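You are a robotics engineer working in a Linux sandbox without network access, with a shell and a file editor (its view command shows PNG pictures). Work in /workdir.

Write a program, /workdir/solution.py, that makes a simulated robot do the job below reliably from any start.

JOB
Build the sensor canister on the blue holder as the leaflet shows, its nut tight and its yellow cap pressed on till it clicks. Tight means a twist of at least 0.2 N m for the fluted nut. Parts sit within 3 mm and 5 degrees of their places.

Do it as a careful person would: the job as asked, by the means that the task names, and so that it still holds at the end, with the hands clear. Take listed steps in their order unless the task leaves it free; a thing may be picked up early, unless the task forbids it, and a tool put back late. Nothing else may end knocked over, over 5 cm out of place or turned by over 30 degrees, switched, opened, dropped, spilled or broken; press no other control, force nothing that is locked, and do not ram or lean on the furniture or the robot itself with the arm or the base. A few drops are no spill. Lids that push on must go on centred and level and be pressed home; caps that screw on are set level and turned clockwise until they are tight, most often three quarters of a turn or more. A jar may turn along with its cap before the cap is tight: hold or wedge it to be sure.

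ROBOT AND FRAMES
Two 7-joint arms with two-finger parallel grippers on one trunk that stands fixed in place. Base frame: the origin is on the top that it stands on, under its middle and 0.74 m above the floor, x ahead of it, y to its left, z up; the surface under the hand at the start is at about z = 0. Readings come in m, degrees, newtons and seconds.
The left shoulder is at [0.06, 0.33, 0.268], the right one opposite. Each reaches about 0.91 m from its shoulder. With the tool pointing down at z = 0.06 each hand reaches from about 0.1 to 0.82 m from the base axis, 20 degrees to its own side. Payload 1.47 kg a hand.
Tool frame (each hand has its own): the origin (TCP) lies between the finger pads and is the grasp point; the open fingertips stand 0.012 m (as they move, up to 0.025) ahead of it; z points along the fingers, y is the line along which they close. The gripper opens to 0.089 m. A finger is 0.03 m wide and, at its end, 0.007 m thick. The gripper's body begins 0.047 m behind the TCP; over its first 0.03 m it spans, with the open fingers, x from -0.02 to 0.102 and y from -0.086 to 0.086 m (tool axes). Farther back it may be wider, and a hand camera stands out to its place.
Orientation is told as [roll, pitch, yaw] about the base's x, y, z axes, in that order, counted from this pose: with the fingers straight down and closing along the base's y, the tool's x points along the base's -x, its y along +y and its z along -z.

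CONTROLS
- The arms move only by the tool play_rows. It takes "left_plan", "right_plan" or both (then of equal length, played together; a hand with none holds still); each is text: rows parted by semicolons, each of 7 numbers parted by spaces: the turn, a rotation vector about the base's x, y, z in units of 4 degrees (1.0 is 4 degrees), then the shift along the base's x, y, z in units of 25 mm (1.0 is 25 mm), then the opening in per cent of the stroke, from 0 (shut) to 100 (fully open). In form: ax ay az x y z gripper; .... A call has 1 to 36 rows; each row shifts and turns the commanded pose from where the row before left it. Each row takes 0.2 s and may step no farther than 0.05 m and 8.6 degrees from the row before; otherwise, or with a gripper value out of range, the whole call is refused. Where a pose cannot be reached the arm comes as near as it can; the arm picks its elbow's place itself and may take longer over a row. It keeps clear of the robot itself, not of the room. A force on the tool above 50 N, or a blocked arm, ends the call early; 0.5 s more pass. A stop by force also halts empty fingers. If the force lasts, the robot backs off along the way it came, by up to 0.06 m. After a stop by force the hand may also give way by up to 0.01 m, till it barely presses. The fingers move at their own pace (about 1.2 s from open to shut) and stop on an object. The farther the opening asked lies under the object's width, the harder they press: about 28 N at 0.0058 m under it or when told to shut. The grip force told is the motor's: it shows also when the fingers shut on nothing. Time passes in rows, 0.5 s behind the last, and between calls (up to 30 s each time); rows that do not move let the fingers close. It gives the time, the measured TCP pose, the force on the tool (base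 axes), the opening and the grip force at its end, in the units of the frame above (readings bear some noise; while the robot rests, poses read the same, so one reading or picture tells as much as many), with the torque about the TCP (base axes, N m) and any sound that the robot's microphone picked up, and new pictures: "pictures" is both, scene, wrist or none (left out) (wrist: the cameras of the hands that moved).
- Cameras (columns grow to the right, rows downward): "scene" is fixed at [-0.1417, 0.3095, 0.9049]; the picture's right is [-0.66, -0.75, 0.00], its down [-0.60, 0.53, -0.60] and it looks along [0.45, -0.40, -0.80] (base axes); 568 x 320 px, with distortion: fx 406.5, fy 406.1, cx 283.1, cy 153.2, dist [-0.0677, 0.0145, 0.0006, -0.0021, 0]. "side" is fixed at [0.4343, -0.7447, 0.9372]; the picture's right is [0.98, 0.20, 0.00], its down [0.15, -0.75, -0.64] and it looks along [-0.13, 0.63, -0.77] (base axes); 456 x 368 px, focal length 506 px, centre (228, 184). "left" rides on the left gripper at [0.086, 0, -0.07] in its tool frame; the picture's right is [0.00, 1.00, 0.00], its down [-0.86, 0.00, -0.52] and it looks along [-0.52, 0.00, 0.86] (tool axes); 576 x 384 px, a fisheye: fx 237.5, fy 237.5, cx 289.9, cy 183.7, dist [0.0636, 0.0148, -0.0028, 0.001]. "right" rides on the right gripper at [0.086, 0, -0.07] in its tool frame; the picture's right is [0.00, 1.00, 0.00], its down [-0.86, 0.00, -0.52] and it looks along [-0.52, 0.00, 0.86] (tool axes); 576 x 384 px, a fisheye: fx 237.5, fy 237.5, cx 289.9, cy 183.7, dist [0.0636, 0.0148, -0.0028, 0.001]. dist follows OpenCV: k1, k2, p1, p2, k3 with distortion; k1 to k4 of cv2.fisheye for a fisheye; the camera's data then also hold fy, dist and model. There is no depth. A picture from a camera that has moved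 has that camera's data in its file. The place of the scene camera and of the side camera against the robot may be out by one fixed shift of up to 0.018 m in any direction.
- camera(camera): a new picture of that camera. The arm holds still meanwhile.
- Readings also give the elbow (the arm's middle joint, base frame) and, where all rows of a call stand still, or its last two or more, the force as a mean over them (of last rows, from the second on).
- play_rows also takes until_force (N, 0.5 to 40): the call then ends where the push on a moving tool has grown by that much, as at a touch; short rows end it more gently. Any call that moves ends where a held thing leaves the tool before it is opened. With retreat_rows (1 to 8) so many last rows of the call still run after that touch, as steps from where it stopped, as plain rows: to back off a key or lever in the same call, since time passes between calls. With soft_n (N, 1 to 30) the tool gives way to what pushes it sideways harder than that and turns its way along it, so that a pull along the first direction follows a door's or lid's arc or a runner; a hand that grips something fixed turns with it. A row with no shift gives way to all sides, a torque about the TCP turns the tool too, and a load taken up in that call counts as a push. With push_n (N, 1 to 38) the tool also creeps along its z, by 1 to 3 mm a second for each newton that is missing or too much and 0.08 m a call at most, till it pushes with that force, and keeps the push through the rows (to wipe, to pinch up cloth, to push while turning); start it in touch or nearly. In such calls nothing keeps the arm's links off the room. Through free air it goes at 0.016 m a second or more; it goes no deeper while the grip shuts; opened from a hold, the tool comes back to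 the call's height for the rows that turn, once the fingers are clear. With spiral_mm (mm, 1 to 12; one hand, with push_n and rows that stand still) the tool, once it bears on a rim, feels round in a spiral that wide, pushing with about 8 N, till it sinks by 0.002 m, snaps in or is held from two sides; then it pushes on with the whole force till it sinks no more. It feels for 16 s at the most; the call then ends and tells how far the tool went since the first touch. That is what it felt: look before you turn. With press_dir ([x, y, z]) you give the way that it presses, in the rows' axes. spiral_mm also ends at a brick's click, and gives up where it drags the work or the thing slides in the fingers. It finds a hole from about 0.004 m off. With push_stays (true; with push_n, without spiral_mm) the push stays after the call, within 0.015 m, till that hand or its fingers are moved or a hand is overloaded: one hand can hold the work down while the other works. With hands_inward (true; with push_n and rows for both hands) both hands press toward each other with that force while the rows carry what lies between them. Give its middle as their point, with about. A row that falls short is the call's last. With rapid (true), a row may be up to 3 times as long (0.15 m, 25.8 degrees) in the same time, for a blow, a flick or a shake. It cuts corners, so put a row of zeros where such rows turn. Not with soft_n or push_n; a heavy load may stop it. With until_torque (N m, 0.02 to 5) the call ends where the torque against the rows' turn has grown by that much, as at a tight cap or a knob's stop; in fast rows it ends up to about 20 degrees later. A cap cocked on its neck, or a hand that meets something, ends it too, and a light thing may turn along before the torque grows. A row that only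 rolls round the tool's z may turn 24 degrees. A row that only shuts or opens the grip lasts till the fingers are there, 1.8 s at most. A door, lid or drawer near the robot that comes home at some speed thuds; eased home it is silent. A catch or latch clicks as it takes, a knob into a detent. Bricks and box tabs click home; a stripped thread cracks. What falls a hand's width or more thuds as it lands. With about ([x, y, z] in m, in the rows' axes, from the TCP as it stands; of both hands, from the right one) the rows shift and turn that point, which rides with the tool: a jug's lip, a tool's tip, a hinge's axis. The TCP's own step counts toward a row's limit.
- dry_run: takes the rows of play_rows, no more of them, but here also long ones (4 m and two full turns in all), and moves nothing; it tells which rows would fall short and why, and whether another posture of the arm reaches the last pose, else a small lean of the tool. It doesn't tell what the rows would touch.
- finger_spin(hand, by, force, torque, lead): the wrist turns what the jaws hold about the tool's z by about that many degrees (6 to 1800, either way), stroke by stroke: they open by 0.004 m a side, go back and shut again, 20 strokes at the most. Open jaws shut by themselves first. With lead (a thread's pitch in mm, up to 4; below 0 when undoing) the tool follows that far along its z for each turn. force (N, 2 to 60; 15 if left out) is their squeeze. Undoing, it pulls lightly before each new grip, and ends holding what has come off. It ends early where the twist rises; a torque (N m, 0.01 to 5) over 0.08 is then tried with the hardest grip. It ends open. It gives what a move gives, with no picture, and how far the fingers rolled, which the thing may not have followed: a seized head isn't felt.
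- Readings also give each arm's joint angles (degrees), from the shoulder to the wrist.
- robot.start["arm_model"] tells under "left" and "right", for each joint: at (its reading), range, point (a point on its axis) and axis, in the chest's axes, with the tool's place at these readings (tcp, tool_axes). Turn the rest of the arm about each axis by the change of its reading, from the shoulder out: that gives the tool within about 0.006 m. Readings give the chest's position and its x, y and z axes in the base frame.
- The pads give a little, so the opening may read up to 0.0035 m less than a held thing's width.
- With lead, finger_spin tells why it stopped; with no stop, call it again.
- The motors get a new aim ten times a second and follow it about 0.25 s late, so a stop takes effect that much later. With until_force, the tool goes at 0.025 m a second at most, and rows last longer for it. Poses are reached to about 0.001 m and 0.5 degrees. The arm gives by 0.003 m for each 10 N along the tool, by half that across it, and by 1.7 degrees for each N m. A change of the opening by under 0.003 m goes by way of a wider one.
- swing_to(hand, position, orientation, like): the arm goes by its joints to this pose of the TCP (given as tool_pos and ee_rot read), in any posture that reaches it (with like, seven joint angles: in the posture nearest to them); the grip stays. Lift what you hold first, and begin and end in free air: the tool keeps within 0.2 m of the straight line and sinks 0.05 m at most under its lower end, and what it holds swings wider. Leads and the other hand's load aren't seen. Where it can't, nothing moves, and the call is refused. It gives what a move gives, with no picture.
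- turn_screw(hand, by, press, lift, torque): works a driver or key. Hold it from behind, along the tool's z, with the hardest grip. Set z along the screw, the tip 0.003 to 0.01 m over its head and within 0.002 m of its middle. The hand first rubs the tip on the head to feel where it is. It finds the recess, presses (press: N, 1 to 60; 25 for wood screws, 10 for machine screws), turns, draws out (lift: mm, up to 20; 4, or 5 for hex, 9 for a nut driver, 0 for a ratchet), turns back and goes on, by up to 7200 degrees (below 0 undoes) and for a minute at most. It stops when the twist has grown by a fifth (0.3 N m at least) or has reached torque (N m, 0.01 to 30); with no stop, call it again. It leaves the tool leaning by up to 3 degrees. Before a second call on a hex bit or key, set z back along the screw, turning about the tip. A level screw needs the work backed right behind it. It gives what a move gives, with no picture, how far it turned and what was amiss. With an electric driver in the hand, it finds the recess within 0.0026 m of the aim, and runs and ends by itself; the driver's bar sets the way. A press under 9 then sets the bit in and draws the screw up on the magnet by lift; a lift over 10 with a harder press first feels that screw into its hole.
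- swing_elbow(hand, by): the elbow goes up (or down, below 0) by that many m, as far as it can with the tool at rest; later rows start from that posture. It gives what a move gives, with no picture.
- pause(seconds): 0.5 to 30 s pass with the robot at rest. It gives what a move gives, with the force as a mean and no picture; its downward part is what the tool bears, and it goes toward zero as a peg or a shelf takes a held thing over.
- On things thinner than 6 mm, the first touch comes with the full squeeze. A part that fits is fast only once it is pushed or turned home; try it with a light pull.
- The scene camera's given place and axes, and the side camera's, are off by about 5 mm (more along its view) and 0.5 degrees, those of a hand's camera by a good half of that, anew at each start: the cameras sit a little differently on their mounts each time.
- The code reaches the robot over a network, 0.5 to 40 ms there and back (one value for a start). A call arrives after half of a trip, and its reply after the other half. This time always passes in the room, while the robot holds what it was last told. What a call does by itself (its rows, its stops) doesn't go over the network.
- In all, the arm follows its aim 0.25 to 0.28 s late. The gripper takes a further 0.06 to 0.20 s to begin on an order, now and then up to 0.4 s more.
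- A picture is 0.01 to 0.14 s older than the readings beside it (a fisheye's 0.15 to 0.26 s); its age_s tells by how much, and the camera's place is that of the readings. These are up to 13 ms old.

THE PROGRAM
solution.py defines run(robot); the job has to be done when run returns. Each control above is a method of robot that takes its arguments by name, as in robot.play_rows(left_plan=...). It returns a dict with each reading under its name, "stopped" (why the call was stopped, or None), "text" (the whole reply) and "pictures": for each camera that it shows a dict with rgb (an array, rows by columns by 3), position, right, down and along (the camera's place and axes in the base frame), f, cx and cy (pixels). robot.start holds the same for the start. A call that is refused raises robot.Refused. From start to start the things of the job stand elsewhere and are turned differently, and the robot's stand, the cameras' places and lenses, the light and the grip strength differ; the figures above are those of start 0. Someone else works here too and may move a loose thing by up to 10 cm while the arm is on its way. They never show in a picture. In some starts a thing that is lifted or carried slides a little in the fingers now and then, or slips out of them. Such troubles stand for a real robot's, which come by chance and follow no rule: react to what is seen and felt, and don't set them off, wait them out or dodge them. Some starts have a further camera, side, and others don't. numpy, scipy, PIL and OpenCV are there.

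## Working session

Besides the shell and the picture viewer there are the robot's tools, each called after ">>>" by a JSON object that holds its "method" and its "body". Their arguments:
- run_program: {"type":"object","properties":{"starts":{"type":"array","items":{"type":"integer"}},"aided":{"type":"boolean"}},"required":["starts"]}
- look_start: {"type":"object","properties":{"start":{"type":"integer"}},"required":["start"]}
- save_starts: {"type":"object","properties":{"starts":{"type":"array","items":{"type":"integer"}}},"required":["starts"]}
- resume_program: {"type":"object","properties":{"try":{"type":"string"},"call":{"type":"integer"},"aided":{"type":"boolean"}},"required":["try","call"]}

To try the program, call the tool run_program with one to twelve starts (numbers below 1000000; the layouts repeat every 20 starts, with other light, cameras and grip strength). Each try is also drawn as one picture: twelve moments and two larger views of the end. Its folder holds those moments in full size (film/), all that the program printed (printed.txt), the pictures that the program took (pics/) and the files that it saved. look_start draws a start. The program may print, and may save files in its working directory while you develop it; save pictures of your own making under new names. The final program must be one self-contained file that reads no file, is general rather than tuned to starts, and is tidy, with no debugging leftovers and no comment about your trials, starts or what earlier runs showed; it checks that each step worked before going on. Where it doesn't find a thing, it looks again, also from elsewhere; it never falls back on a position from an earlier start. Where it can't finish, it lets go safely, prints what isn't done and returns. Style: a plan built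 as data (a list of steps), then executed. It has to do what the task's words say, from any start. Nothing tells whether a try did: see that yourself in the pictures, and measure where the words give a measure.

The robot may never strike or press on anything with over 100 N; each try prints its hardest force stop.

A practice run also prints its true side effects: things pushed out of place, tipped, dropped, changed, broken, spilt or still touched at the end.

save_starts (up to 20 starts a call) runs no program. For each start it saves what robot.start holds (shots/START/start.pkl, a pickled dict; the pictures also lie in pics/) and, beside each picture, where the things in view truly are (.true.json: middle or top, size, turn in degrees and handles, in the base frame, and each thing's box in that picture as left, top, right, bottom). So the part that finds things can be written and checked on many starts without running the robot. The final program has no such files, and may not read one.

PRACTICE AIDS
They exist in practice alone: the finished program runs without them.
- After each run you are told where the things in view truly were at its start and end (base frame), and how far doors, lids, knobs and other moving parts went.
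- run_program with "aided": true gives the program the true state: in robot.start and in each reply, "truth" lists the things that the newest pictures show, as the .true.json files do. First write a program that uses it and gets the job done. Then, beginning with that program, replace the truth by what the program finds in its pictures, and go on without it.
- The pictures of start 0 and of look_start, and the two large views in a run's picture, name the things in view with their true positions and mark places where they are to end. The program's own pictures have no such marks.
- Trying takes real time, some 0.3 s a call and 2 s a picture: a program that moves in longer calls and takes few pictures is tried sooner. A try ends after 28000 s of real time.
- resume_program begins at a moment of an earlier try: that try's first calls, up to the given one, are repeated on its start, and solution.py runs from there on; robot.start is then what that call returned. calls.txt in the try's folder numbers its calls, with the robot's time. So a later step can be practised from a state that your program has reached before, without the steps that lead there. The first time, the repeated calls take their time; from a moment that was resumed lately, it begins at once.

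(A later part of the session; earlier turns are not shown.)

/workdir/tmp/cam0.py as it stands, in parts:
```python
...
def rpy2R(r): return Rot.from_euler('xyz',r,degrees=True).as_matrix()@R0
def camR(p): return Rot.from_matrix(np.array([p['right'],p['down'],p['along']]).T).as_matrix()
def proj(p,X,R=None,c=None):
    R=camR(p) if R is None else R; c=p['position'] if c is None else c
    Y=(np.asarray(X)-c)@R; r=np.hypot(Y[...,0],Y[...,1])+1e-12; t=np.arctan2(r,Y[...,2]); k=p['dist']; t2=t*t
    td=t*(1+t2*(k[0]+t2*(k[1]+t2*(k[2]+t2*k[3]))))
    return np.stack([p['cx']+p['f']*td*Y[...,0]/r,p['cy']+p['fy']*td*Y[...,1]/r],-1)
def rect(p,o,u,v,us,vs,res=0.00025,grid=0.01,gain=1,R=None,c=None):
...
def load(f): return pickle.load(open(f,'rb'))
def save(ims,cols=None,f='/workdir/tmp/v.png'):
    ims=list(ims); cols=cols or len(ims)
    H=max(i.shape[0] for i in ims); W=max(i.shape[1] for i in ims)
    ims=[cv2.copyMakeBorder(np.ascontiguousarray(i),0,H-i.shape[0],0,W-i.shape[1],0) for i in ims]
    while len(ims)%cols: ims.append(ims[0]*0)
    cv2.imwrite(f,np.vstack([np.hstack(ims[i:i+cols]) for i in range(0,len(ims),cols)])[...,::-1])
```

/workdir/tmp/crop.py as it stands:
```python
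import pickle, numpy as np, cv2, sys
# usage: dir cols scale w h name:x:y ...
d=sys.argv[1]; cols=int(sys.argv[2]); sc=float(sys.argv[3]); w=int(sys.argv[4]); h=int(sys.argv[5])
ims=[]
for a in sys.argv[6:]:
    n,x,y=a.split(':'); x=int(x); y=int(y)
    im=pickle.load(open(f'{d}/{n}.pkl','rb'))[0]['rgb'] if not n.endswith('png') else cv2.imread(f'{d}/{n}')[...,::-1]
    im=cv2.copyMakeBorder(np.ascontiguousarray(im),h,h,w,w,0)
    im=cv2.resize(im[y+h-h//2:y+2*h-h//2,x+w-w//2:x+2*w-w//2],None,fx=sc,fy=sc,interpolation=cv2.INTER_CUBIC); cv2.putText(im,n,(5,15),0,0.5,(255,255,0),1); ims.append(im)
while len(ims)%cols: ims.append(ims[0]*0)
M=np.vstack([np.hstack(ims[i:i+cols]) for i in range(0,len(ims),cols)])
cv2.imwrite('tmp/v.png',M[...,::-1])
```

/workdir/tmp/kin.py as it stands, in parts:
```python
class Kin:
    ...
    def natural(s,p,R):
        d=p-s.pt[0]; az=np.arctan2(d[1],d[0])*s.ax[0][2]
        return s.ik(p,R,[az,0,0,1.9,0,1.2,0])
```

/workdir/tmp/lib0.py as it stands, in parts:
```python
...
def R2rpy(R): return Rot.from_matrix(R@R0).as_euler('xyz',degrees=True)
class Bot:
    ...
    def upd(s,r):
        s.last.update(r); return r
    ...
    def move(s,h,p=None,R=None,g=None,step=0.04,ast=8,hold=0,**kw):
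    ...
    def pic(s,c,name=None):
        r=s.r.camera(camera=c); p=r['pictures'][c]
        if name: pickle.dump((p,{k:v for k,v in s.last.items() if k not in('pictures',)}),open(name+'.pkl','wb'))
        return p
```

View /workdir/tmp/v.png

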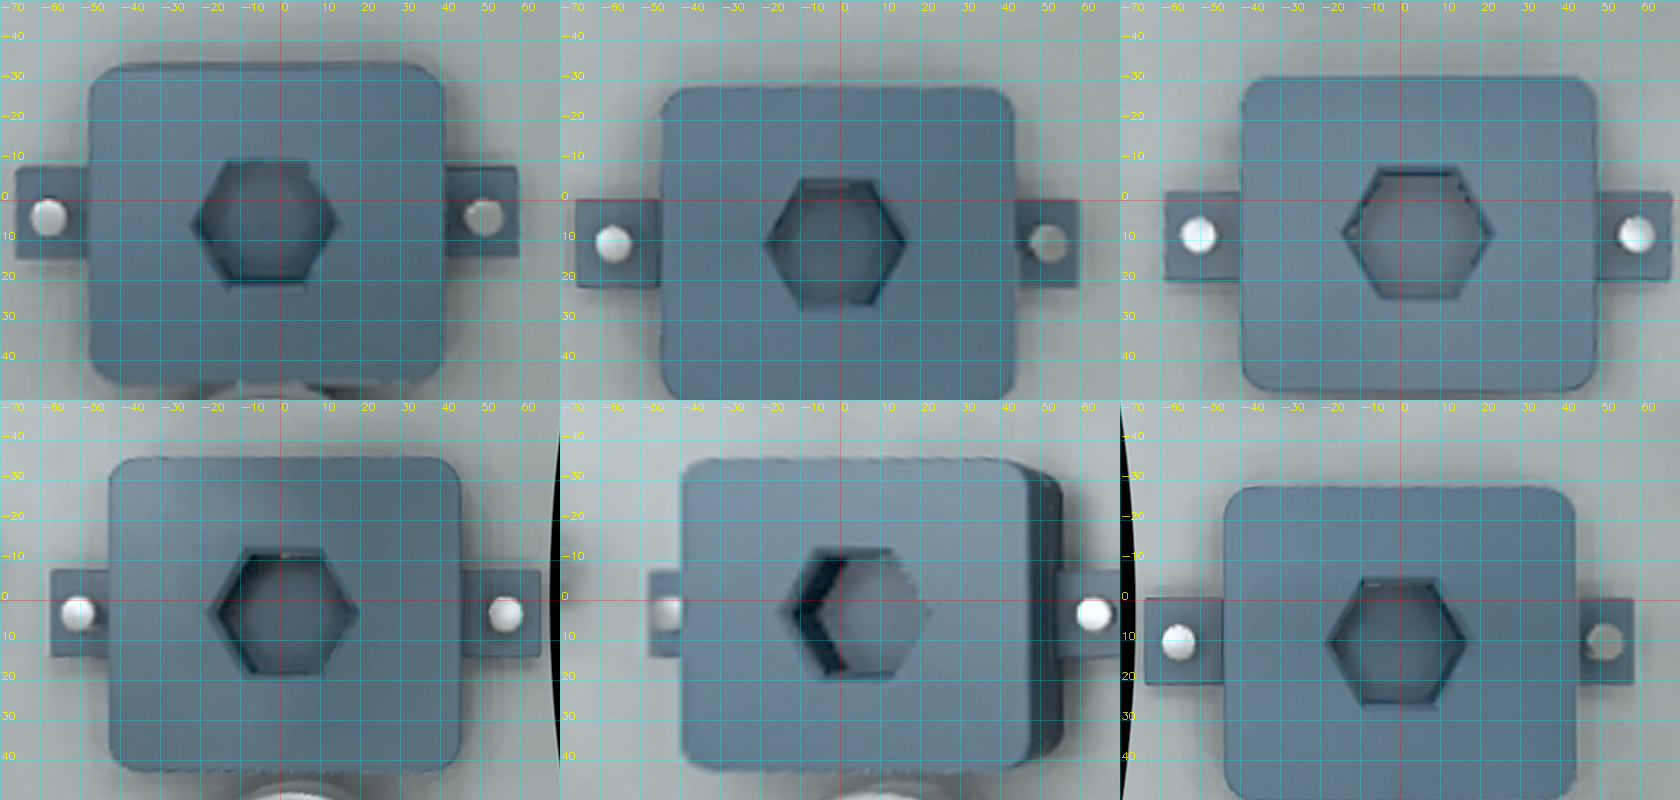

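```bash
cd /workdir; cat > tmp/ba.py <<'E'
from cam0 import *
from scipy.optimize import least_squares
from scipy.ndimage import map_coordinates, gaussian_filter
import sys
np.set_printoptions(precision=2,suppress=True,linewidth=200)
def outline(L,W):
    # straight parts; x half W, y half L
    P=[];N=[]
    for s in (1,-1):
        for t in np.linspace(-0.034,0.034,24): P.append([s*W,t]);N.append([s,0])
        for t in np.r_[np.linspace(-0.030,-0.016,8),np.linspace(0.016,0.030,8)]: P.append([t,s*L]);N.append([0,s])
    return np.array(P),np.array(N,float)
def search(img,uv,n,rng):
    t=np.arange(-rng-1,rng+1.01,0.25)
    xy=uv[:,None]+t[None,:,None]*n[:,None]
    v=np.stack([map_coordinates(img[...,c],[xy[...,1],xy[...,0]],order=3,prefilter=False) for c in range(3)],-1)
    g=(v[:,4:]-v[:,:-4]); g=np.maximum(g[...,0]*0.6+g[...,1]*0.4,0); t=t[2:-2]
    i=np.clip(g.argmax(1),1,len(t)-2); r=np.arange(len(i))
    a,b,c=g[r,i-1],g[r,i],g[r,i+1]
    d=t[i]+0.25*np.clip(0.5*(a-c)/(a-2*b+c-1e-9),-1,1)
    return d,b
def run(d,hand,mode,intr,names=None):
    V=[load(f'{d}/{hand[0]}{i}.pkl') for i in range(12)]
    def pose(p,l,x):
        if mode=='cam': R=camR(p); c=p['position']
        else:
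            T=rpy2R(l[hand+'_ee_rot']); a=np.radians(31.2)
            R=T@np.array([[0,1,0],[-np.cos(a),0,-np.sin(a)],[-np.sin(a),0,np.cos(a)]]).T; c=np.array(l[hand+'_tool_pos'])+T@[0.086,0,-0.07]
        return R@Rot.from_rotvec(x[3:6]*np.pi/180).as_matrix(), c+R@x[:3]/1000
    def model(p,l,x):
        R,c=pose(p,l,x)
        q=dict(p); 
        if intr: q['f']=q['fy']=p['f']*(1+x[13]/100); q['cx']=p['cx']+x[14]; q['cy']=p['cy']+x[15]; q['dist']=p['dist']+np.array([x[16]/100,0,0,0])
        P,N=outline(x[10]/1000,x[11]/1000); a=np.radians(x[8]); M=np.array([[np.cos(a),-np.sin(a)],[np.sin(a),np.cos(a)]])
        P=P@M.T+x[6:8]/1000; N=N@M.T
        face=((p['position'][:2]-P)*N).sum(1)>0
        X=np.c_[P,np.where(face,0,x[9]/1000)]
        uv=proj(q,X,R,c); T=proj(q,X+1e-4*np.c_[-N[:,1],N[:,0],0*N[:,0]],R,c)-uv
        n=np.c_[T[:,1],-T[:,0]]; n/=np.linalg.norm(n,axis=1)[:,None]
        n*=np.sign(((proj(q,X+1e-4*np.c_[N,0*N[:,0]],R,c)-uv)*n).sum(1))[:,None]
        return uv+n*x[12],n,face
    x=np.array([0,0,0,0,0,0,357,-52,0,14,45,40,0,0,0,0,0.])
    for rng in (10,5,3,2):
        obs=[]
        for p,l in V:
            uv,n,face=model(p,l,x); dd,s=search(p['rgb'].astype(float),uv,n,rng); obs.append((uv+n*dd[:,None],n,(s>4)*np.where(face,0.3,1)))
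        def res(x): return np.concatenate([((model(p,l,x)[0]-o[0])*o[1]).sum(1)*o[2] for (p,l),o in zip(V,obs)]+[x[13:]*0.01])
        s=least_squares(res,x,loss='soft_l1',f_scale=0.3); x=s.x
    r=s.fun[:-4].reshape(12,-1)
    print(hand,mode,intr,'cam',x[:6],'holder',x[6:13],'intr',x[13:],'\n   med',np.median(np.abs(r)).round(3),np.median(np.abs(r),1))
if __name__=='__main__':
  for hand in ('left','right'):
    for mode in ('cam','tool'):
        for intr in (0,1): run('runs/005_start4',hand,mode,intr)
E
python3 tmp/ba.py
```

```text
left cam 0 cam [ 3.48 -1.84  0.77 -0.47  0.04  0.24] holder [357.55 -49.52  -0.11  12.48  44.88  39.98   0.32] intr [0. 0. 0. 0.] 
   med 0.14 [0.1  0.1  0.18 0.24 0.18 0.12 0.21 0.1  0.14 0.1  0.14 0.24]
left cam 1 cam [ 3.42 -0.87 -1.72 -1.38 -0.09  0.21] holder [357.56 -49.53  -0.09  12.91  45.48  40.58  -0.47] intr [ 1.25 -0.63  4.84 -0.67] 
   med 0.126 [0.1  0.1  0.18 0.2  0.13 0.11 0.23 0.12 0.16 0.1  0.05 0.15]
left tool 0 cam [ 3.01 -2.16  1.22 -0.39  0.24  0.06] holder [356.97 -50.     0.09  12.3   44.64  39.73   0.54] intr [0. 0. 0. 0.] 
   med 0.134 [0.14 0.04 0.17 0.25 0.11 0.1  0.29 0.11 0.15 0.31 0.16 0.09]
left tool 1 cam [ 2.88 -1.57 -0.19 -0.87 -0.3   0.  ] holder [356.99 -50.01   0.07  12.68  44.95  40.05   0.13] intr [ 0.62 -2.46  2.57 -0.32] 
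   med 0.127 [0.12 0.05 0.17 0.19 0.1  0.11 0.3  0.12 0.11 0.3  0.13 0.11]
right cam 0 cam [-2.16 -1.05  5.74  0.07  0.12  0.06] holder [357.11 -50.18   0.12  12.42  44.77  39.8    0.56] intr [0. 0. 0. 0.] 
   med 0.148 [0.14 0.13 0.14 0.23 0.19 0.09 0.12 0.15 0.17 0.23 0.14 0.14]
right cam 1 cam [-2.32  0.13  2.76 -0.78 -0.21  0.02] holder [357.11 -50.19   0.13  12.97  45.47  40.49  -0.38] intr [ 1.46 -1.6   4.8  -0.48] 
   med 0.136 [0.13 0.12 0.14 0.17 0.15 0.09 0.14 0.17 0.13 0.23 0.12 0.14]
right tool 0 cam [-2.38 -1.38  5.94  0.17  0.21  0.07] holder [357.1  -50.1    0.07  12.29  44.78  39.84   0.47] intr [0. 0. 0. 0.] 
   med 0.148 [0.16 0.07 0.17 0.21 0.29 0.23 0.17 0.17 0.11 0.12 0.12 0.17]
right tool 1 cam [-2.34 -1.48  6.47 -0.03  0.63  0.11] holder [357.08 -50.1    0.09  12.08  44.72  39.79   0.53] intr [-0.02  1.82  0.84 -0.65] 
   med 0.153 [0.15 0.1  0.16 0.18 0.23 0.21 0.18 0.16 0.1  0.13 0.09 0.16]
```

```bash
cd /workdir
cat > tmp/lib1.py <<'E'
CAM=np.array([0.086,0,-0.07])
def Rz(a): return Rot.from_euler('z',a,degrees=True).as_matrix()
def ori(yaw,tilt=0): return Rz(yaw)@rpy2R([0,tilt,0])
class Bot2(Bot):
    def __init__(s,robot):
        super().__init__(robot)
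        s.K={h:Kin(robot.start['arm_model'][h],np.array([0,0,0.268])) for h in ('left','right')}
    def swing(s,h,p,R):
        q,e=s.K[h].natural(np.array(p),R)
        try:
            r=s.upd(s.r.swing_to(hand=h,position=[float(v) for v in p],orientation=[float(v) for v in R2rpy(R)],like=[float(v) for v in np.degrees(q)]))
        except s.r.Refused as ex:
            print('refused',ex); return False
        s.cmd[h]=(np.array(p),R); return True
    def view(s,h,name,tgt,yaw,tilt,dist,ang,side=0):
        R=ori(yaw,tilt)
        a=np.radians(31.2+ang)
        d=R@np.array([-np.sin(a),np.tan(np.radians(side)),np.cos(a)]); d/=np.linalg.norm(d)
        p=np.array(tgt)-d*dist-R@CAM
        if s.swing(h,p,R):
            s.move(h,hold=1); s.pic(h,name)
    def err(s,h,tag=''):
        p,R=s.pose(h); l=s.last
        print(tag,'t',l['t'],'err',((p-s.cmd[h][0])*1000).round(1),Rot.from_matrix(R@s.cmd[h][1].T).as_rotvec(degrees=True).round(1),'p',l[h+'_tool_pos'],'F',l.get(h+'_mean force'),l[h+'_force'],'T',l[h+'_torque'],'gap',l[h+'_finger_gap'],l[h+'_finger_force'],l['stopped'],[x for x in l['text'].split('\n') if not x.startswith(('left_','right_','chest','t:','left joints','right joints'))])
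E
cat tmp/lib0.py tmp/kin.py tmp/lib1.py > solution.py; cat >> solution.py <<'E'
def run(robot):
    b=Bot2(robot); h='left'
    b.swing(h,[0.3,0.1,0.25],ori(-90)); b.err(h,'swing')
    for i in range(3): b.move(h,hold=1); b.err(h,'hold')
    for d in ([0.0003,0,0],[0.0003,0,0],[0,0.001,0],[0,-0.001,0],[0,0,-0.001],[0,0,-0.1],[0,0,0],[0,0,0.1],[0,0,0],[0.1,0,0],[0,0,0],[-0.1,0,0]):
        b.move(h,b.cmd[h][0]+d); b.err(h,str(d))
    for d in ([0,0,-0.1],[0,0,0.1],[0.1,0,0],[-0.1,0,0],[0,-0.1,0],[0,0.1,0]):
        b.move(h,b.cmd[h][0]+d,hold=3); b.err(h,str(d)+'hold3')
    for d in ([0,0,-0.1],[0,0,0.1],[0.1,0,0],[-0.1,0,0]):
        b.move(h,b.cmd[h][0]+d,step=0.01); b.err(h,str(d)+'slow')
    F=[0.384,0.285]
    b.swing(h,F+[0.22],ori(-74)); b.move(h,g=30,hold=5)
    b.move(h,F+[0.13],step=0.01,hold=2); b.err(h,'at foot')
    b.move(h,g=0,hold=2); b.err(h,'grip')
    b.move(h,F+[0.25],step=0.01,hold=4); b.err(h,'lift')
    b.pic(h,'inhand')
    b.swing(h,[0.33,0.12,0.36],ori(-30)); b.err(h,'carry')
    b.view('right','under0',[0.33,0.12,0.24],90,-85,0.2,-10)
    b.view('right','under1',[0.33,0.12,0.24],90,-60,0.2,-10)
    print(b.last['truth'])
E
```

```text
(no output)
```

>>> {"method": "run_program", "body": {"starts": [4], "aided": true}}

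```text
start 4: the program ran to its end; ended at 67 s after 39 calls; force stops 0; side effects: can foot is still touched; picture: runs/006_start4/film.png
truly, at the start (base frame, m): canister foot middle [0.384, 0.285, 0.079], turned -74.0 degrees; ballast disc middle [0.094, 0.117, 0.006], turned 170.0 degrees; ballast disc middle [0.367, 0.068, 0.006], turned -42.0 degrees; nylon spacer middle [0.357, 0.134, 0.005], turned 160.0 degrees; ring battery middle [0.26, -0.077, 0.007], turned -148.0 degrees; logger board middle [0.22, 0.021, 0.006], turned 33.0 degrees; force stave middle [0.392, -0.2, 0.054], turned -90.0 degrees; force stave middle [0.392, -0.255, 0.054], turned -90.0 degrees; force stave middle [0.392, -0.31, 0.054], turned -90.0 degrees; force stave middle [0.452, -0.2, 0.054], turned -90.0 degrees; force stave middle [0.452, -0.255, 0.054], turned -90.0 degrees; force stave middle [0.452, -0.31, 0.054], turned -90.0 degrees; canister lid middle [0.436, -0.05, 0.012], turned 66.0 degrees; fluted nut middle [0.342, -0.158, 0.008], turned 136.0 degrees; marker cap middle [0.324, -0.342, 0.008], turned 147.0 degrees; leaflet middle [0.619, -0.111, 0.133], turned -91.0 degrees
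truly, at the end (base frame, m): canister foot middle [0.331, 0.12, 0.308], turned -30.0 degrees; ballast disc middle [0.094, 0.117, 0.006], turned 170.0 degrees; ballast disc middle [0.367, 0.068, 0.006], turned -42.0 degrees; nylon spacer middle [0.357, 0.134, 0.005], turned 160.0 degrees; ring battery middle [0.26, -0.077, 0.007], turned -148.0 degrees; logger board middle [0.22, 0.021, 0.006], turned 33.0 degrees; force stave middle [0.392, -0.2, 0.054], turned -90.0 degrees; force stave middle [0.392, -0.255, 0.054], turned -90.0 degrees; force stave middle [0.392, -0.31, 0.054], turned -90.0 degrees; force stave middle [0.452, -0.2, 0.054], turned -90.0 degrees; force stave middle [0.452, -0.255, 0.054], turned -90.0 degrees; force stave middle [0.452, -0.31, 0.054], turned -90.0 degrees; canister lid middle [0.436, -0.05, 0.012], turned 66.0 degrees; fluted nut middle [0.342, -0.158, 0.008], turned 136.0 degrees; marker cap middle [0.324, -0.342, 0.008], turned 147.0 degrees; leaflet middle [0.619, -0.111, 0.133], turned -91.0 degrees
92] [0.5, 0.7, -1.7] T [-0.03, 0.01, 0.04] gap 0.0082 24.1 None []
carry t 59.2 err [ 0.2 -0.2  0. ] [-0.  -0.1  0.2] p [0.3302, 0.1198, 0.36] F [-0.1, 0.17, -1.92] [0.5, 0.2, -3.2] T [0.02, 0.0, -0.01] gap 0.0082 24.0 None []
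[{'name': 'canister foot', 'centre': [0.331, 0.12, 0.308], 'size': [0.066, 0.066, 0.157], 'yaw': -30.0, 'tilt': 0, 'foot_top_z': [0.23, 0.387]}, {'name': 'ballast disc', 'centre': [0.094, 0.117, 0.006], 'size': [0.036, 0.036, 0.012], 'yaw': 170.0, 'tilt': 0, 'foot_top_z': [0.0, 0.012]}, {'name': 'ballast disc', 'centre': [0.367, 0.068, 0.006], 'size': [0.036, 0.036, 0.012], 'yaw': -42.0, 'tilt': 0, 'foot_top_z': [0.0, 0.012]}, {'name': 'nylon spacer', 'centre': [0.357, 0.134, 0.005], 'size': [0.024, 0.024, 0.01], 'yaw': 160.0, 'tilt': 0, 'foot_top_z': [0.0, 0.01]}, {'name': 'ring battery', 'centre': [0.26, -0.077, 0.007], 'size': [0.036, 0.036, 0.014], 'yaw': -148.0, 'tilt': 0, 'foot_top_z': [0.0, 0.014]}, {'name': 'logger board', 'centre': [0.22, 0.021, 0.006], 'size': [0.038, 0.038, 0.012], 'yaw': 33.0, 'tilt': 0, 'foot_top_z': [0.0, 0.012]}, {'name': 'force stave', 'centre': [0.392, -0.2, 0.054], 'size': [0.021, 0.007, 0.1], 'yaw': -90.0, 'tilt': 0, 'foot_top_z': [0.004, 0.104]}, {'name': 'force stave', 'centre': [0.392, -0.255, 0.054], 'size': [0.021, 0.007, 0.1], 'yaw': -90.0, 'tilt': 0, 'foot_top_z': [0.004, 0.104]}, {'name': 'force stave', 'centre': [0.392, -0.31, 0.054], 'size': [0.021, 0.007, 0.1], 'yaw': -90.0, 'tilt': 0, 'foot_top_z': [0.004, 0.104]}, {'name': 'force stave', 'centre': [0.452, -0.2, 0.054], 'size': [0.021, 0.007, 0.1], 'yaw': -90.0, 'tilt': 0, 'foot_top_z': [0.004, 0.104]}, {'name': 'force stave', 'centre': [0.452, -0.255, 0.054], 'size': [0.021, 0.007, 0.1], 'yaw': -90.0, 'tilt': 0, 'foot_top_z': [0.004, 0.104]}, {'name': 'force stave', 'centre': [0.452, -0.31, 0.054], 'size': [0.021, 0.007, 0.1], 'yaw': -90.0, 'tilt': 0, 'foot_top_z': [0.004, 0.104]}, {'name': 'canister lid', 'centre': [0.436, -0.05, 0.012], 'size': [0.066, 0.066, 0.023], 'yaw':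 66.0, 'tilt': 0, 'foot_top_z': [0.0, 0.023]}, {'name': 'fluted nut', 'centre': [0.342, -0.158, 0.008], 'size': [0.026, 0.026, 0.016], 'yaw': 136.0, 'tilt': 0, 'foot_top_z': [0.0, 0.016]}, {'name': 'marker cap', 'centre': [0.324, -0.342, 0.008], 'size': [0.018, 0.018, 0.016], 'yaw': 147.0, 'tilt': 0, 'foot_top_z': [0.0, 0.016]}, {'name': 'leaflet', 'centre': [0.619, -0.111, 0.133], 'size': [0.42, 0.193, 0.265], 'yaw': -91.0, 'tilt': 0, 'foot_top_z': [0.0, 0.265]}]
```

```bash
cd /workdir; grep -v "^\[{" runs/006_start4/printed.txt | sed 's/ F .* gap/ gap/' | cut -c1-130; python3 tmp/crop.py runs/006_start4 3 2.5 220 260 inhand:288:200 under0:288:150 under1:288:150
```

```text
swing t 6.2 err [-0.4  0.5 -0.2] [-0.2  0.1  0.1] p [0.2996, 0.1005, 0.2498] gap 0.0887 0.1 None []
hold t 7.2 err [-0.3  0.4  0. ] [-0.2 -0.  -0. ] p [0.2997, 0.1004, 0.25] gap 0.0887 0.1 None []
hold t 8.1 err [-0.3  0.4 -0.1] [-0.2 -0.  -0. ] p [0.2997, 0.1004, 0.2499] gap 0.0887 0.0 None []
hold t 9.1 err [-0.3  0.4 -0.1] [-0.2 -0.  -0. ] p [0.2997, 0.1004, 0.2499] gap 0.0887 0.1 None []
[0.0003, 0, 0] t 9.8 err [ 0.  -0.5 -0.1] [-0.2 -0.  -0. ] p [0.3003, 0.0995, 0.2499] gap 0.0887 0.1 None []
[0.0003, 0, 0] t 10.5 err [-0.4 -0.4 -0.2] [-0.2 -0.  -0. ] p [0.3002, 0.0996, 0.2498] gap 0.0887 0.0 None []
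[0, 0.001, 0] t 11.3 err [-0.3  0.  -0.2] [-0.2  0.1  0.1] p [0.3003, 0.101, 0.2498] gap 0.0887 0.0 None []
[0, -0.001, 0] t 12.0 err [ 0.6  0.4 -0.1] [-0.2 -0.  -0. ] p [0.3012, 0.1004, 0.2499] gap 0.0887 0.0 None []
[0, 0, -0.001] t 12.8 err [-0.2 -0.5 -0.2] [-0.2  0.1 -0. ] p [0.3004, 0.0995, 0.2488] gap 0.0887 0.0 None []
[0, 0, -0.1] t 13.9 err [-0.2  0.8  0.8] [-0.1  0.1 -0. ] p [0.3004, 0.1008, 0.1498] gap 0.0887 0.1 None []
[0, 0, 0] t 14.6 err [-0.2  0.8  0.4] [-0.2 -0.  -0. ] p [0.3004, 0.1008, 0.1494] gap 0.0887 0.1 None []
[0, 0, 0.1] t 15.8 err [-0.4  0.5  0. ] [-0.3 -0.   0.1] p [0.3002, 0.1005, 0.249] gap 0.0887 0.1 None []
[0, 0, 0] t 16.5 err [-0.4  0.1  0. ] [-0.2 -0.  -0. ] p [0.3002, 0.1001, 0.249] gap 0.0887 0.0 None []
[0.1, 0, 0] t 17.8 err [-0.9  0.  -0.6] [-0.2  0.1  0.1] p [0.3997, 0.1, 0.2484] gap 0.0887 0.1 None []
[0, 0, 0] t 18.5 err [-1.4 -0.2 -0.6] [-0.2 -0.  -0. ] p [0.3992, 0.0998, 0.2484] gap 0.0887 0.1 None []
[-0.1, 0, 0] t 19.8 err [-0.3  0.2 -0.2] [-0.2 -0.  -0. ] p [0.3003, 0.1002, 0.2488] gap 0.0887 0.1 None []
[0, 0, -0.1]hold3 t 21.6 err [0.5 0.8 0.1] [-0.2 -0.  -0. ] p [0.3011, 0.1008, 0.1491] gap 0.0887 0.1 None []
[0, 0, 0.1]hold3 t 23.3 err [-0.5  1.5 -0.5] [-0.2 -0.  -0. ] p [0.3001, 0.1015, 0.2485] gap 0.0887 0.1 None []
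[0.1, 0, 0]hold3 t 25.0 err [-0.5  0.7 -0.4] [-0.2 -0.  -0. ] p [0.4001, 0.1007, 0.2486] gap 0.0887 0.1 None []
[-0.1, 0, 0]hold3 t 26.8 err [-1.5  1.3 -1.2] [0.1 0.  0.1] p [0.2991, 0.1013, 0.2478] gap 0.0887 0.0 None []
[0, -0.1, 0]hold3 t 28.5 err [-1.2  0.1  0.1] [ 0.1  0.  -0. ] p [0.2994, 0.0001, 0.2491] gap 0.0887 0.0 None []
[0, 0.1, 0]hold3 t 30.3 err [-0.5 -0.3 -0.2] [ 0.1  0.  -0. ] p [0.3001, 0.0997, 0.2488] gap 0.0887 0.0 None []
[0, 0, -0.1]slow t 32.8 err [-0.2  0.  -0.2] [0.1 0.1 0. ] p [0.3004, 0.1, 0.1488] gap 0.0887 0.1 None []
[0, 0, 0.1]slow t 35.4 err [-0.2  0.2  0.3] [0. 0. 0.] p [0.3004, 0.1002, 0.2493] gap 0.0887 0.0 None []
[0.1, 0, 0]slow t 37.9 err [ 0.6 -0.2 -0.1] [0.1 0.1 0.1] p [0.4012, 0.0998, 0.2489] gap 0.0887 0.1 None []
[-0.1, 0, 0]slow t 40.4 err [-0.5  0.   0.2] [ 0.1  0.  -0. ] p [0.3001, 0.1, 0.2492] gap 0.0887 0.1 None []
at foot t 47.3 err [-0.4  0.3  0. ] [-0.2 -0.1  0.2] p [0.3836, 0.2853, 0.13] gap 0.0264 0.1 None []
grip t 49.1 err [-0.4  0.3  0. ] [-0.2 -0.1  0.2] p [0.3836, 0.2853, 0.13] gap 0.0082 23.6 None []
lift t 52.8 err [-0.3 -0.5  0.1] [-0.2 -0.1  0.2] p [0.3837, 0.2845, 0.2501] gap 0.0082 24.1 None []
carry t 59.2 err [ 0.2 -0.2  0. ] [-0.  -0.1  0.2] p [0.3302, 0.1198, 0.36] gap 0.0082 24.0 None []
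```

View /workdir/tmp/v.png

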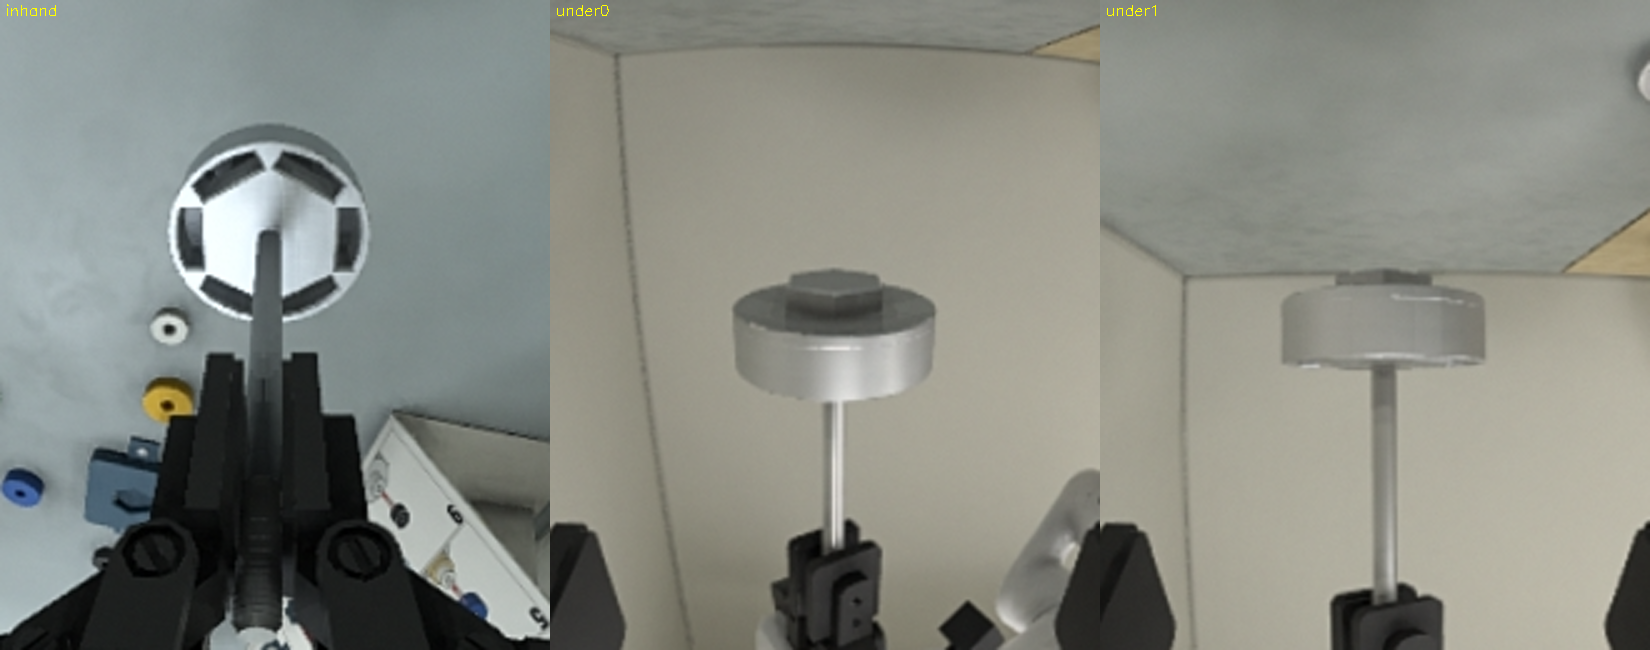

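```bash
cd /workdir; cat >> tmp/cam0.py <<'E'
_a=np.radians(31.2)
MR=np.array([[0,1,0],[-np.cos(_a),0,-np.sin(_a)],[-np.sin(_a),0,np.cos(_a)]]).T
def cal(p,l,hand,x):
    x=np.array(x); T=rpy2R(l[hand+'_ee_rot']); R=T@MR; c=np.array(l[hand+'_tool_pos'])+T@[0.086,0,-0.07]
    q=dict(p); R2=R@Rot.from_rotvec(x[3:6]*np.pi/180).as_matrix()
    q['position']=c+R@x[:3]/1000; q['right'],q['down'],q['along']=R2.T
    return q
X4={'left':[3.01,-2.16,1.22,-0.39,0.24,0.06],'right':[-2.38,-1.38,5.94,0.17,0.21,0.07]}
E
cat > tmp/t.py <<'E'
from cam0 import *
ims=[]
p,l=load('runs/006_start4/inhand.pkl'); p=cal(p,l,'left',X4['left']); R=rpy2R(l['left_ee_rot'])
ims.append(rect(p,np.array(l['left_tool_pos'])+R[:,2]*(0.13-0.032),R[:,1],-R[:,0],(-0.04,0.04),(-0.045,0.04),res=0.00015,grid=0.005))
for n in ('under0','under1'):
    p,l=load(f'runs/006_start4/{n}.pkl'); p=cal(p,l,'right',X4['right'])
    ims.append(rect(p,[0.3305,0.1198,0.23],[1,0,0],[0,0,-1],(-0.04,0.04),(-0.06,0.02),res=0.00015,grid=0.005))
p,l=load(f'runs/006_start4/under0.pkl'); p=cal(p,l,'right',X4['right'])
ims.append(rect(p,[0.3305,0.1198,0.23],[1,0,0],[0,1,0],(-0.04,0.04),(-0.04,0.04),res=0.00015,grid=0.005,gain=1.5))
save(ims,3)
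E
python3 tmp/t.py
```

```text
(no output)
```

View /workdir/tmp/v.png

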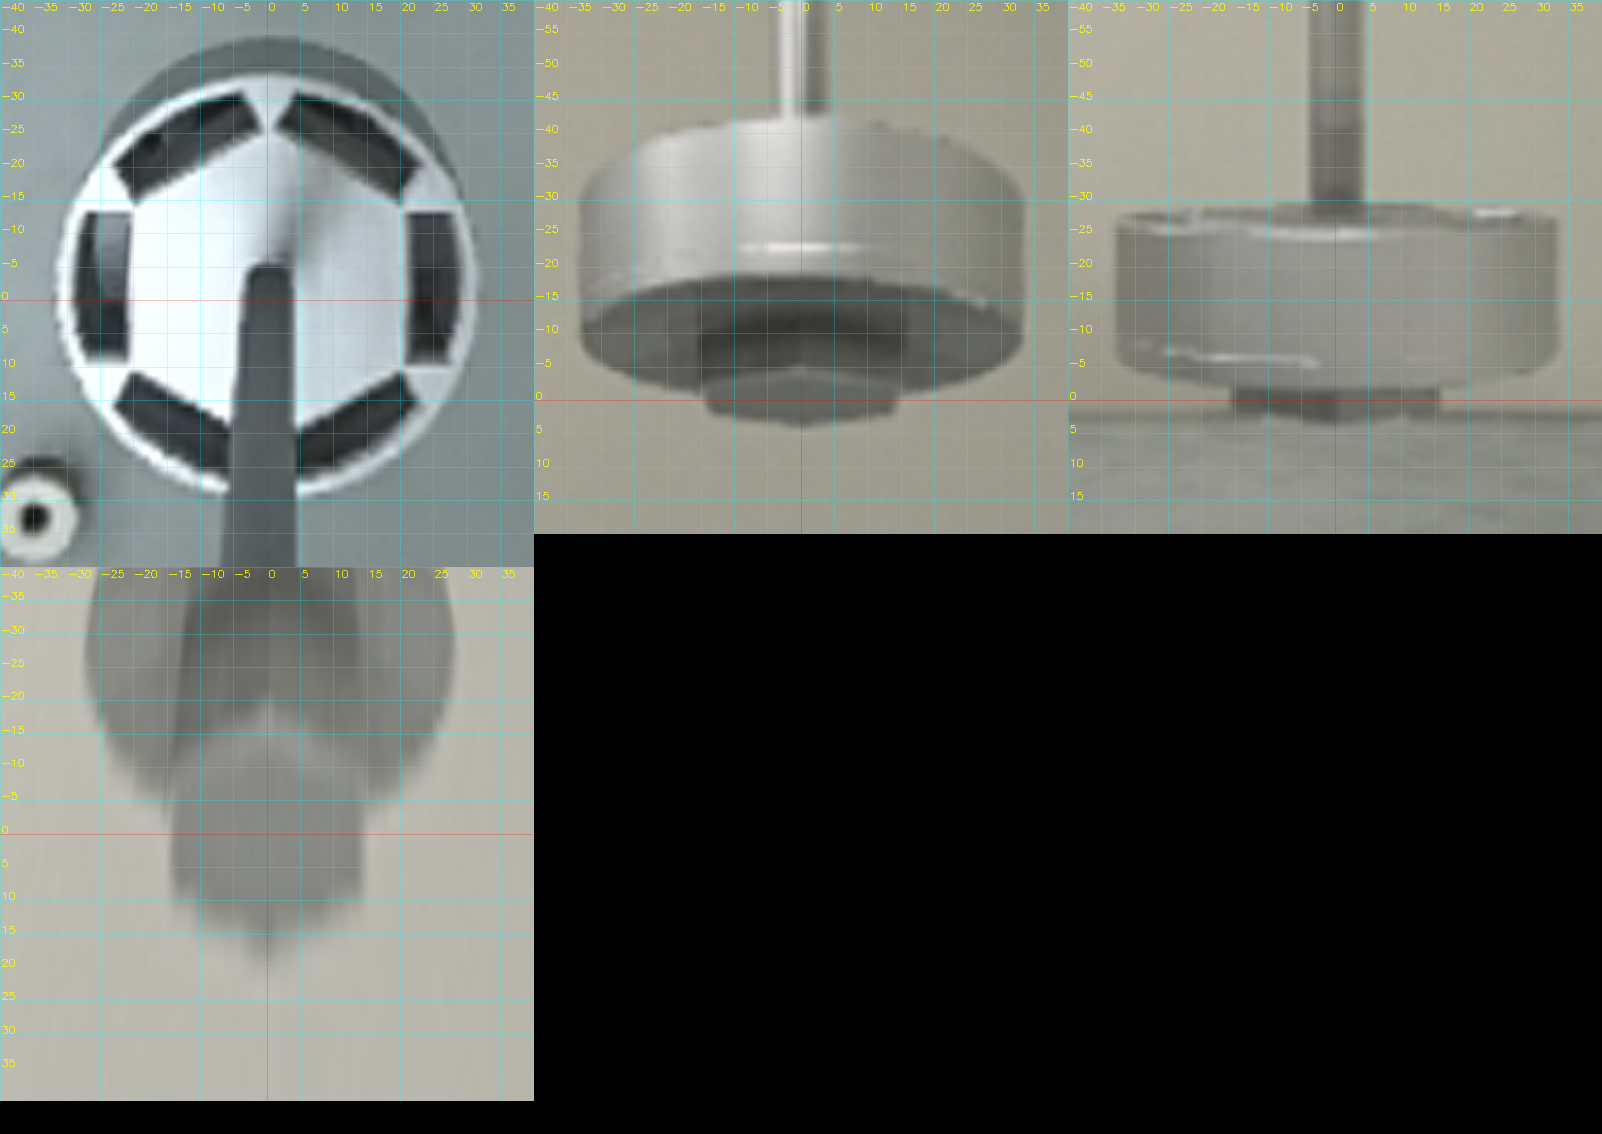

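```bash
cd /workdir
cat > tmp/lib2.py <<'E'
def tipz(gap): return 0.025-(0.059-np.sqrt(0.059**2-((gap-0.015)/2)**2))
class Bot3(Bot2):
    def find(s,name,h=None):
        return [t for t in s.T if t['name']==name]
    def down(s,h,z,force=5,step=0.001,tag='down',**kw):
        p=s.cmd[h][0].copy(); p[2]=z
        p0,R=s.cmd[h]; d=p-p0; n=max(1,int(np.ceil(np.linalg.norm(d)/step)))
        row=' '.join('%.5f'%v for v in [0,0,0,*(d/n/0.025),s.g[h]])
        for i in range(0,n,36):
            r=s.upd(s.r.play_rows(**{h+'_plan':';'.join([row]*min(36,n-i))},until_force=force,**kw))
            if r['stopped']: break
        s.cmd[h]=(p,R); s.err(h,tag)
        if r['stopped']: s.cmd[h]=s.pose(h)
        return r['stopped']
    def pick(s,h,xy,yaw,width,ztip=0.002):
        s.swing(h,[*xy,0.2],ori(yaw)); s.move(h,g=(width+0.014)/0.089*100,hold=4)
        s.move(h,[*xy,0.05],step=0.02)
        s.down(h,ztip+tipz(width),tag='pick')
        s.move(h,g=0); s.err(h,'grip')
        s.move(h,[*xy,0.1],step=0.02,hold=3); s.err(h,'lift')
        s.move(h,[*xy,0.22],step=0.02)
E
cat tmp/lib0.py tmp/kin.py tmp/lib1.py tmp/lib2.py > solution.py; cat >> solution.py <<'E'
def run(robot):
    b=Bot3(robot); h='left'; b.T=robot.start['truth']
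    H=[0.357,-0.05]
    b.swing('right',[0.35,-0.45,0.3],ori(0))
    for g in (100,75,45,8):
        b.swing(h,[0.3,0.2,0.06],ori(-60)); b.move(h,g=g,hold=6); b.move(h,[0.3,0.2,tipz(g*0.00089)+0.006],step=0.01)
        b.down(h,0.005,3,0.0004,'table %d %.4f'%(g,tipz(g*0.00089))); b.move(h,hold=4); b.err(h); b.move(h,[0.3,0.2,0.06])
    F=[0.384,0.285]
    b.move(h,[0.3,0.2,0.22])
    b.swing(h,F+[0.22],ori(-74)); b.move(h,g=30,hold=5)
    b.move(h,F+[0.13],step=0.01,hold=2)
    b.move(h,g=0,hold=2); b.err(h,'grip')
    b.move(h,F+[0.2],step=0.01)
    b.swing(h,H+[0.2],ori(-30)); b.move(h,H+[0.147],step=0.01,hold=2); b.err(h,'over'); b.pic(h,'footover')
    b.down(h,0.125,5,0.0005); b.move(h,hold=3); b.err(h)
    b.move(h,g=30,hold=2); b.move(h,H+[0.22],step=0.01)
    b.view(h,'footin',H+[0.08],-30,0,0.2,-15); print([t for t in b.last['truth'] if 'foot' in t['name']])
    for name,k,yaw,w,zt in (('ballast disc',0,-100,0.036,0.002),('ballast disc',1,-90,0.036,0.002),('nylon spacer',0,-90,0.024,0.002),('ring battery',0,-10,0.036,0.002),('logger board',0,-50,0.022,0.004)):
        t=b.find(name)[k]; print(t)
        b.pick(h,t['centre'][:2],yaw,w,zt)
        b.swing(h,H+[0.22],ori(-30)); b.move(h,H+[0.192],step=0.005,hold=1); b.err(h,'over'); b.pic(h,name.split()[1]+str(k))
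        b.down(h,0.12,5,0.001); 
        b.move(h,g=(w+0.01)/0.089*100,hold=3); b.err(h,'release')
        b.move(h,H+[0.22],step=0.02); b.pic(h); print([t for t in b.last['truth'] if t['name']==name])
    b.swing(h,[0.35,0.4,0.3],ori(0))
E
```

```text
(no output)
```

>>> {"method": "run_program", "body": {"starts": [4], "aided": true}}

```text
start 4: the program ran to its end; ended at 317 s after 117 calls; force stops 0; side effects: none; picture: runs/007_start4/film.png
truly, at the start (base frame, m): canister foot middle [0.384, 0.285, 0.079], turned -74.0 degrees; ballast disc middle [0.094, 0.117, 0.006], turned 170.0 degrees; ballast disc middle [0.367, 0.068, 0.006], turned -42.0 degrees; nylon spacer middle [0.357, 0.134, 0.005], turned 160.0 degrees; ring battery middle [0.26, -0.077, 0.007], turned -148.0 degrees; logger board middle [0.22, 0.021, 0.006], turned 33.0 degrees; force stave middle [0.392, -0.2, 0.054], turned -90.0 degrees; force stave middle [0.392, -0.255, 0.054], turned -90.0 degrees; force stave middle [0.392, -0.31, 0.054], turned -90.0 degrees; force stave middle [0.452, -0.2, 0.054], turned -90.0 degrees; force stave middle [0.452, -0.255, 0.054], turned -90.0 degrees; force stave middle [0.452, -0.31, 0.054], turned -90.0 degrees; canister lid middle [0.436, -0.05, 0.012], turned 66.0 degrees; fluted nut middle [0.342, -0.158, 0.008], turned 136.0 degrees; marker cap middle [0.324, -0.342, 0.008], turned 147.0 degrees; leaflet middle [0.619, -0.111, 0.133], turned -91.0 degrees
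truly, at the end (base frame, m): canister foot middle [0.357, -0.05, 0.085], turned -30.0 degrees; ballast disc middle [0.357, -0.049, 0.04], turned -116.0 degrees; ballast disc middle [0.357, -0.05, 0.052], turned 20.0 degrees; nylon spacer middle [0.358, -0.05, 0.063], turned -138.0 degrees; ring battery middle [0.357, -0.05, 0.075], turned -169.0 degrees; logger board middle [0.357, -0.05, 0.088], turned 53.0 degrees; force stave middle [0.392, -0.2, 0.054], turned -90.0 degrees; force stave middle [0.392, -0.255, 0.054], turned -90.0 degrees; force stave middle [0.392, -0.31, 0.054], turned -90.0 degrees; force stave middle [0.452, -0.2, 0.054], turned -90.0 degrees; force stave middle [0.452, -0.255, 0.054], turned -90.0 degrees; force stave middle [0.452, -0.31, 0.054], turned -90.0 degrees; canister lid middle [0.436, -0.05, 0.012], turned 66.0 degrees; fluted nut middle [0.342, -0.158, 0.008], turned 136.0 degrees; marker cap middle [0.324, -0.342, 0.008], turned 147.0 degrees; tennis ball middle [0.419, -0.448, 0.037], turned -87.0 degrees
', 'centre': [0.26, -0.077, 0.007], 'size': [0.036, 0.036, 0.014], 'yaw': -148.0, 'tilt': 0, 'foot_top_z': [0.0, 0.014]}
pick t 243.3 err [ 0.  -0.2 -0.3] [ 0.2  0.1 -0.2] p [0.26, -0.0772, 0.0258] F [0.12, 0.14, 0.07] [-0.6, 1.1, 0.2] T [-0.01, -0.04, -0.04] gap 0.0503 0.2 None []
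grip t 244.7 err [ 0.3  0.3 -0.4] [ 0.2  0.1 -0.2] p [0.2603, -0.0767, 0.0257] F [0.02, -0.09, 0.13] [-0.4, -0.1, -0.3] T [0.03, -0.03, 0.02] gap 0.036 24.3 None []
lift t 246.6 err [-0.4  0.3 -0.6] [ 0.1 -0.1 -0.1] p [0.2596, -0.0767, 0.0994] F [-0.12, 0.26, 0.03] [0.4, 1.0, -1.3] T [-0.02, -0.02, -0.02] gap 0.036 23.9 None []
over t 251.7 err [ 0.4  0.4 -0.3] [-0.2 -0.1  0.2] p [0.3574, -0.0496, 0.1917] F [-0.12, 0.26, 0.03] [0.3, 0.9, -0.1] T [0.01, 0.0, -0.03] gap 0.036 24.0 None []
down t 267.2 err [0.  0.3 0. ] [-0.2 -0.1  0.2] p [0.357, -0.0497, 0.12] F [-0.12, 0.26, 0.03] [1.2, -1.0, 0.5] T [0.01, -0.01, 0.04] gap 0.036 23.8 None []
release t 268.9 err [0.1 0.2 0. ] [0.2 0.1 0.2] p [0.3571, -0.0498, 0.12] F [-0.18, -0.02, 0.0] [-0.4, -0.1, -0.1] T [-0.03, 0.01, 0.0] gap 0.0461 0.0 None []
[{'name': 'ring battery', 'centre': [0.357, -0.05, 0.075], 'size': [0.036, 0.036, 0.014], 'yaw': -169.0, 'tilt': 0, 'foot_top_z': [0.068, 0.082]}]
{'name': 'logger board', 'centre': [0.22, 0.021, 0.006], 'size': [0.038, 0.038, 0.012], 'yaw': 33.0, 'tilt': 0, 'foot_top_z': [0.0, 0.012]}
pick t 282.5 err [-0.4  0.  -1.3] [-0.1  0.1 -0.1] p [0.2196, 0.021, 0.0276] F [0.1, 0.03, -0.03] [0.3, -0.7, 0.1] T [0.01, -0.02, -0.01] gap 0.0361 0.0 None []
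grip t 283.6 err [-0.4 -0.1 -1.1] [-0.1  0.1 -0.1] p [0.2196, 0.0209, 0.0278] F [-0.22, 0.17, 0.54] [-0.1, 0.5, 1.0] T [0.01, 0.0, -0.01] gap 0.0239 23.8 None []
lift t 285.6 err [ 0.2  0.  -1.3] [-0.1  0.1 -0.1] p [0.2202, 0.021, 0.0987] F [-0.19, -0.27, 0.13] [0.4, 0.2, -0.1] T [0.01, 0.0, 0.02] gap 0.0239 23.9 None []
over t 290.6 err [ 0.1  0.3 -0.3] [-0.   0.1 -0.2] p [0.3571, -0.0497, 0.1917] F [-0.19, -0.27, 0.13] [-0.2, 0.4, -0.8] T [0.0, -0.01, -0.01] gap 0.0239 24.4 None []
down t 306.2 err [ 0.1  0.  -0.1] [-0.   0.1 -0.2] p [0.3571, -0.05, 0.1199] F [-0.19, -0.27, 0.13] [0.5, 0.7, -0.4] T [-0.01, 0.01, 0.01] gap 0.0239 23.8 None []
release t 307.9 err [ 0.1  0.  -0.1] [-0.   0.1 -0.2] p [0.3571, -0.05, 0.1199] F [0.12, 0.2, 0.13] [-0.6, -0.9, -0.4] T [0.01, -0.04, -0.03] gap 0.032 0.0 None []
[{'name': 'logger board', 'centre': [0.357, -0.05, 0.088], 'size': [0.038, 0.038, 0.012], 'yaw': 53.0, 'tilt': 0, 'foot_top_z': [0.082, 0.094]}]
```

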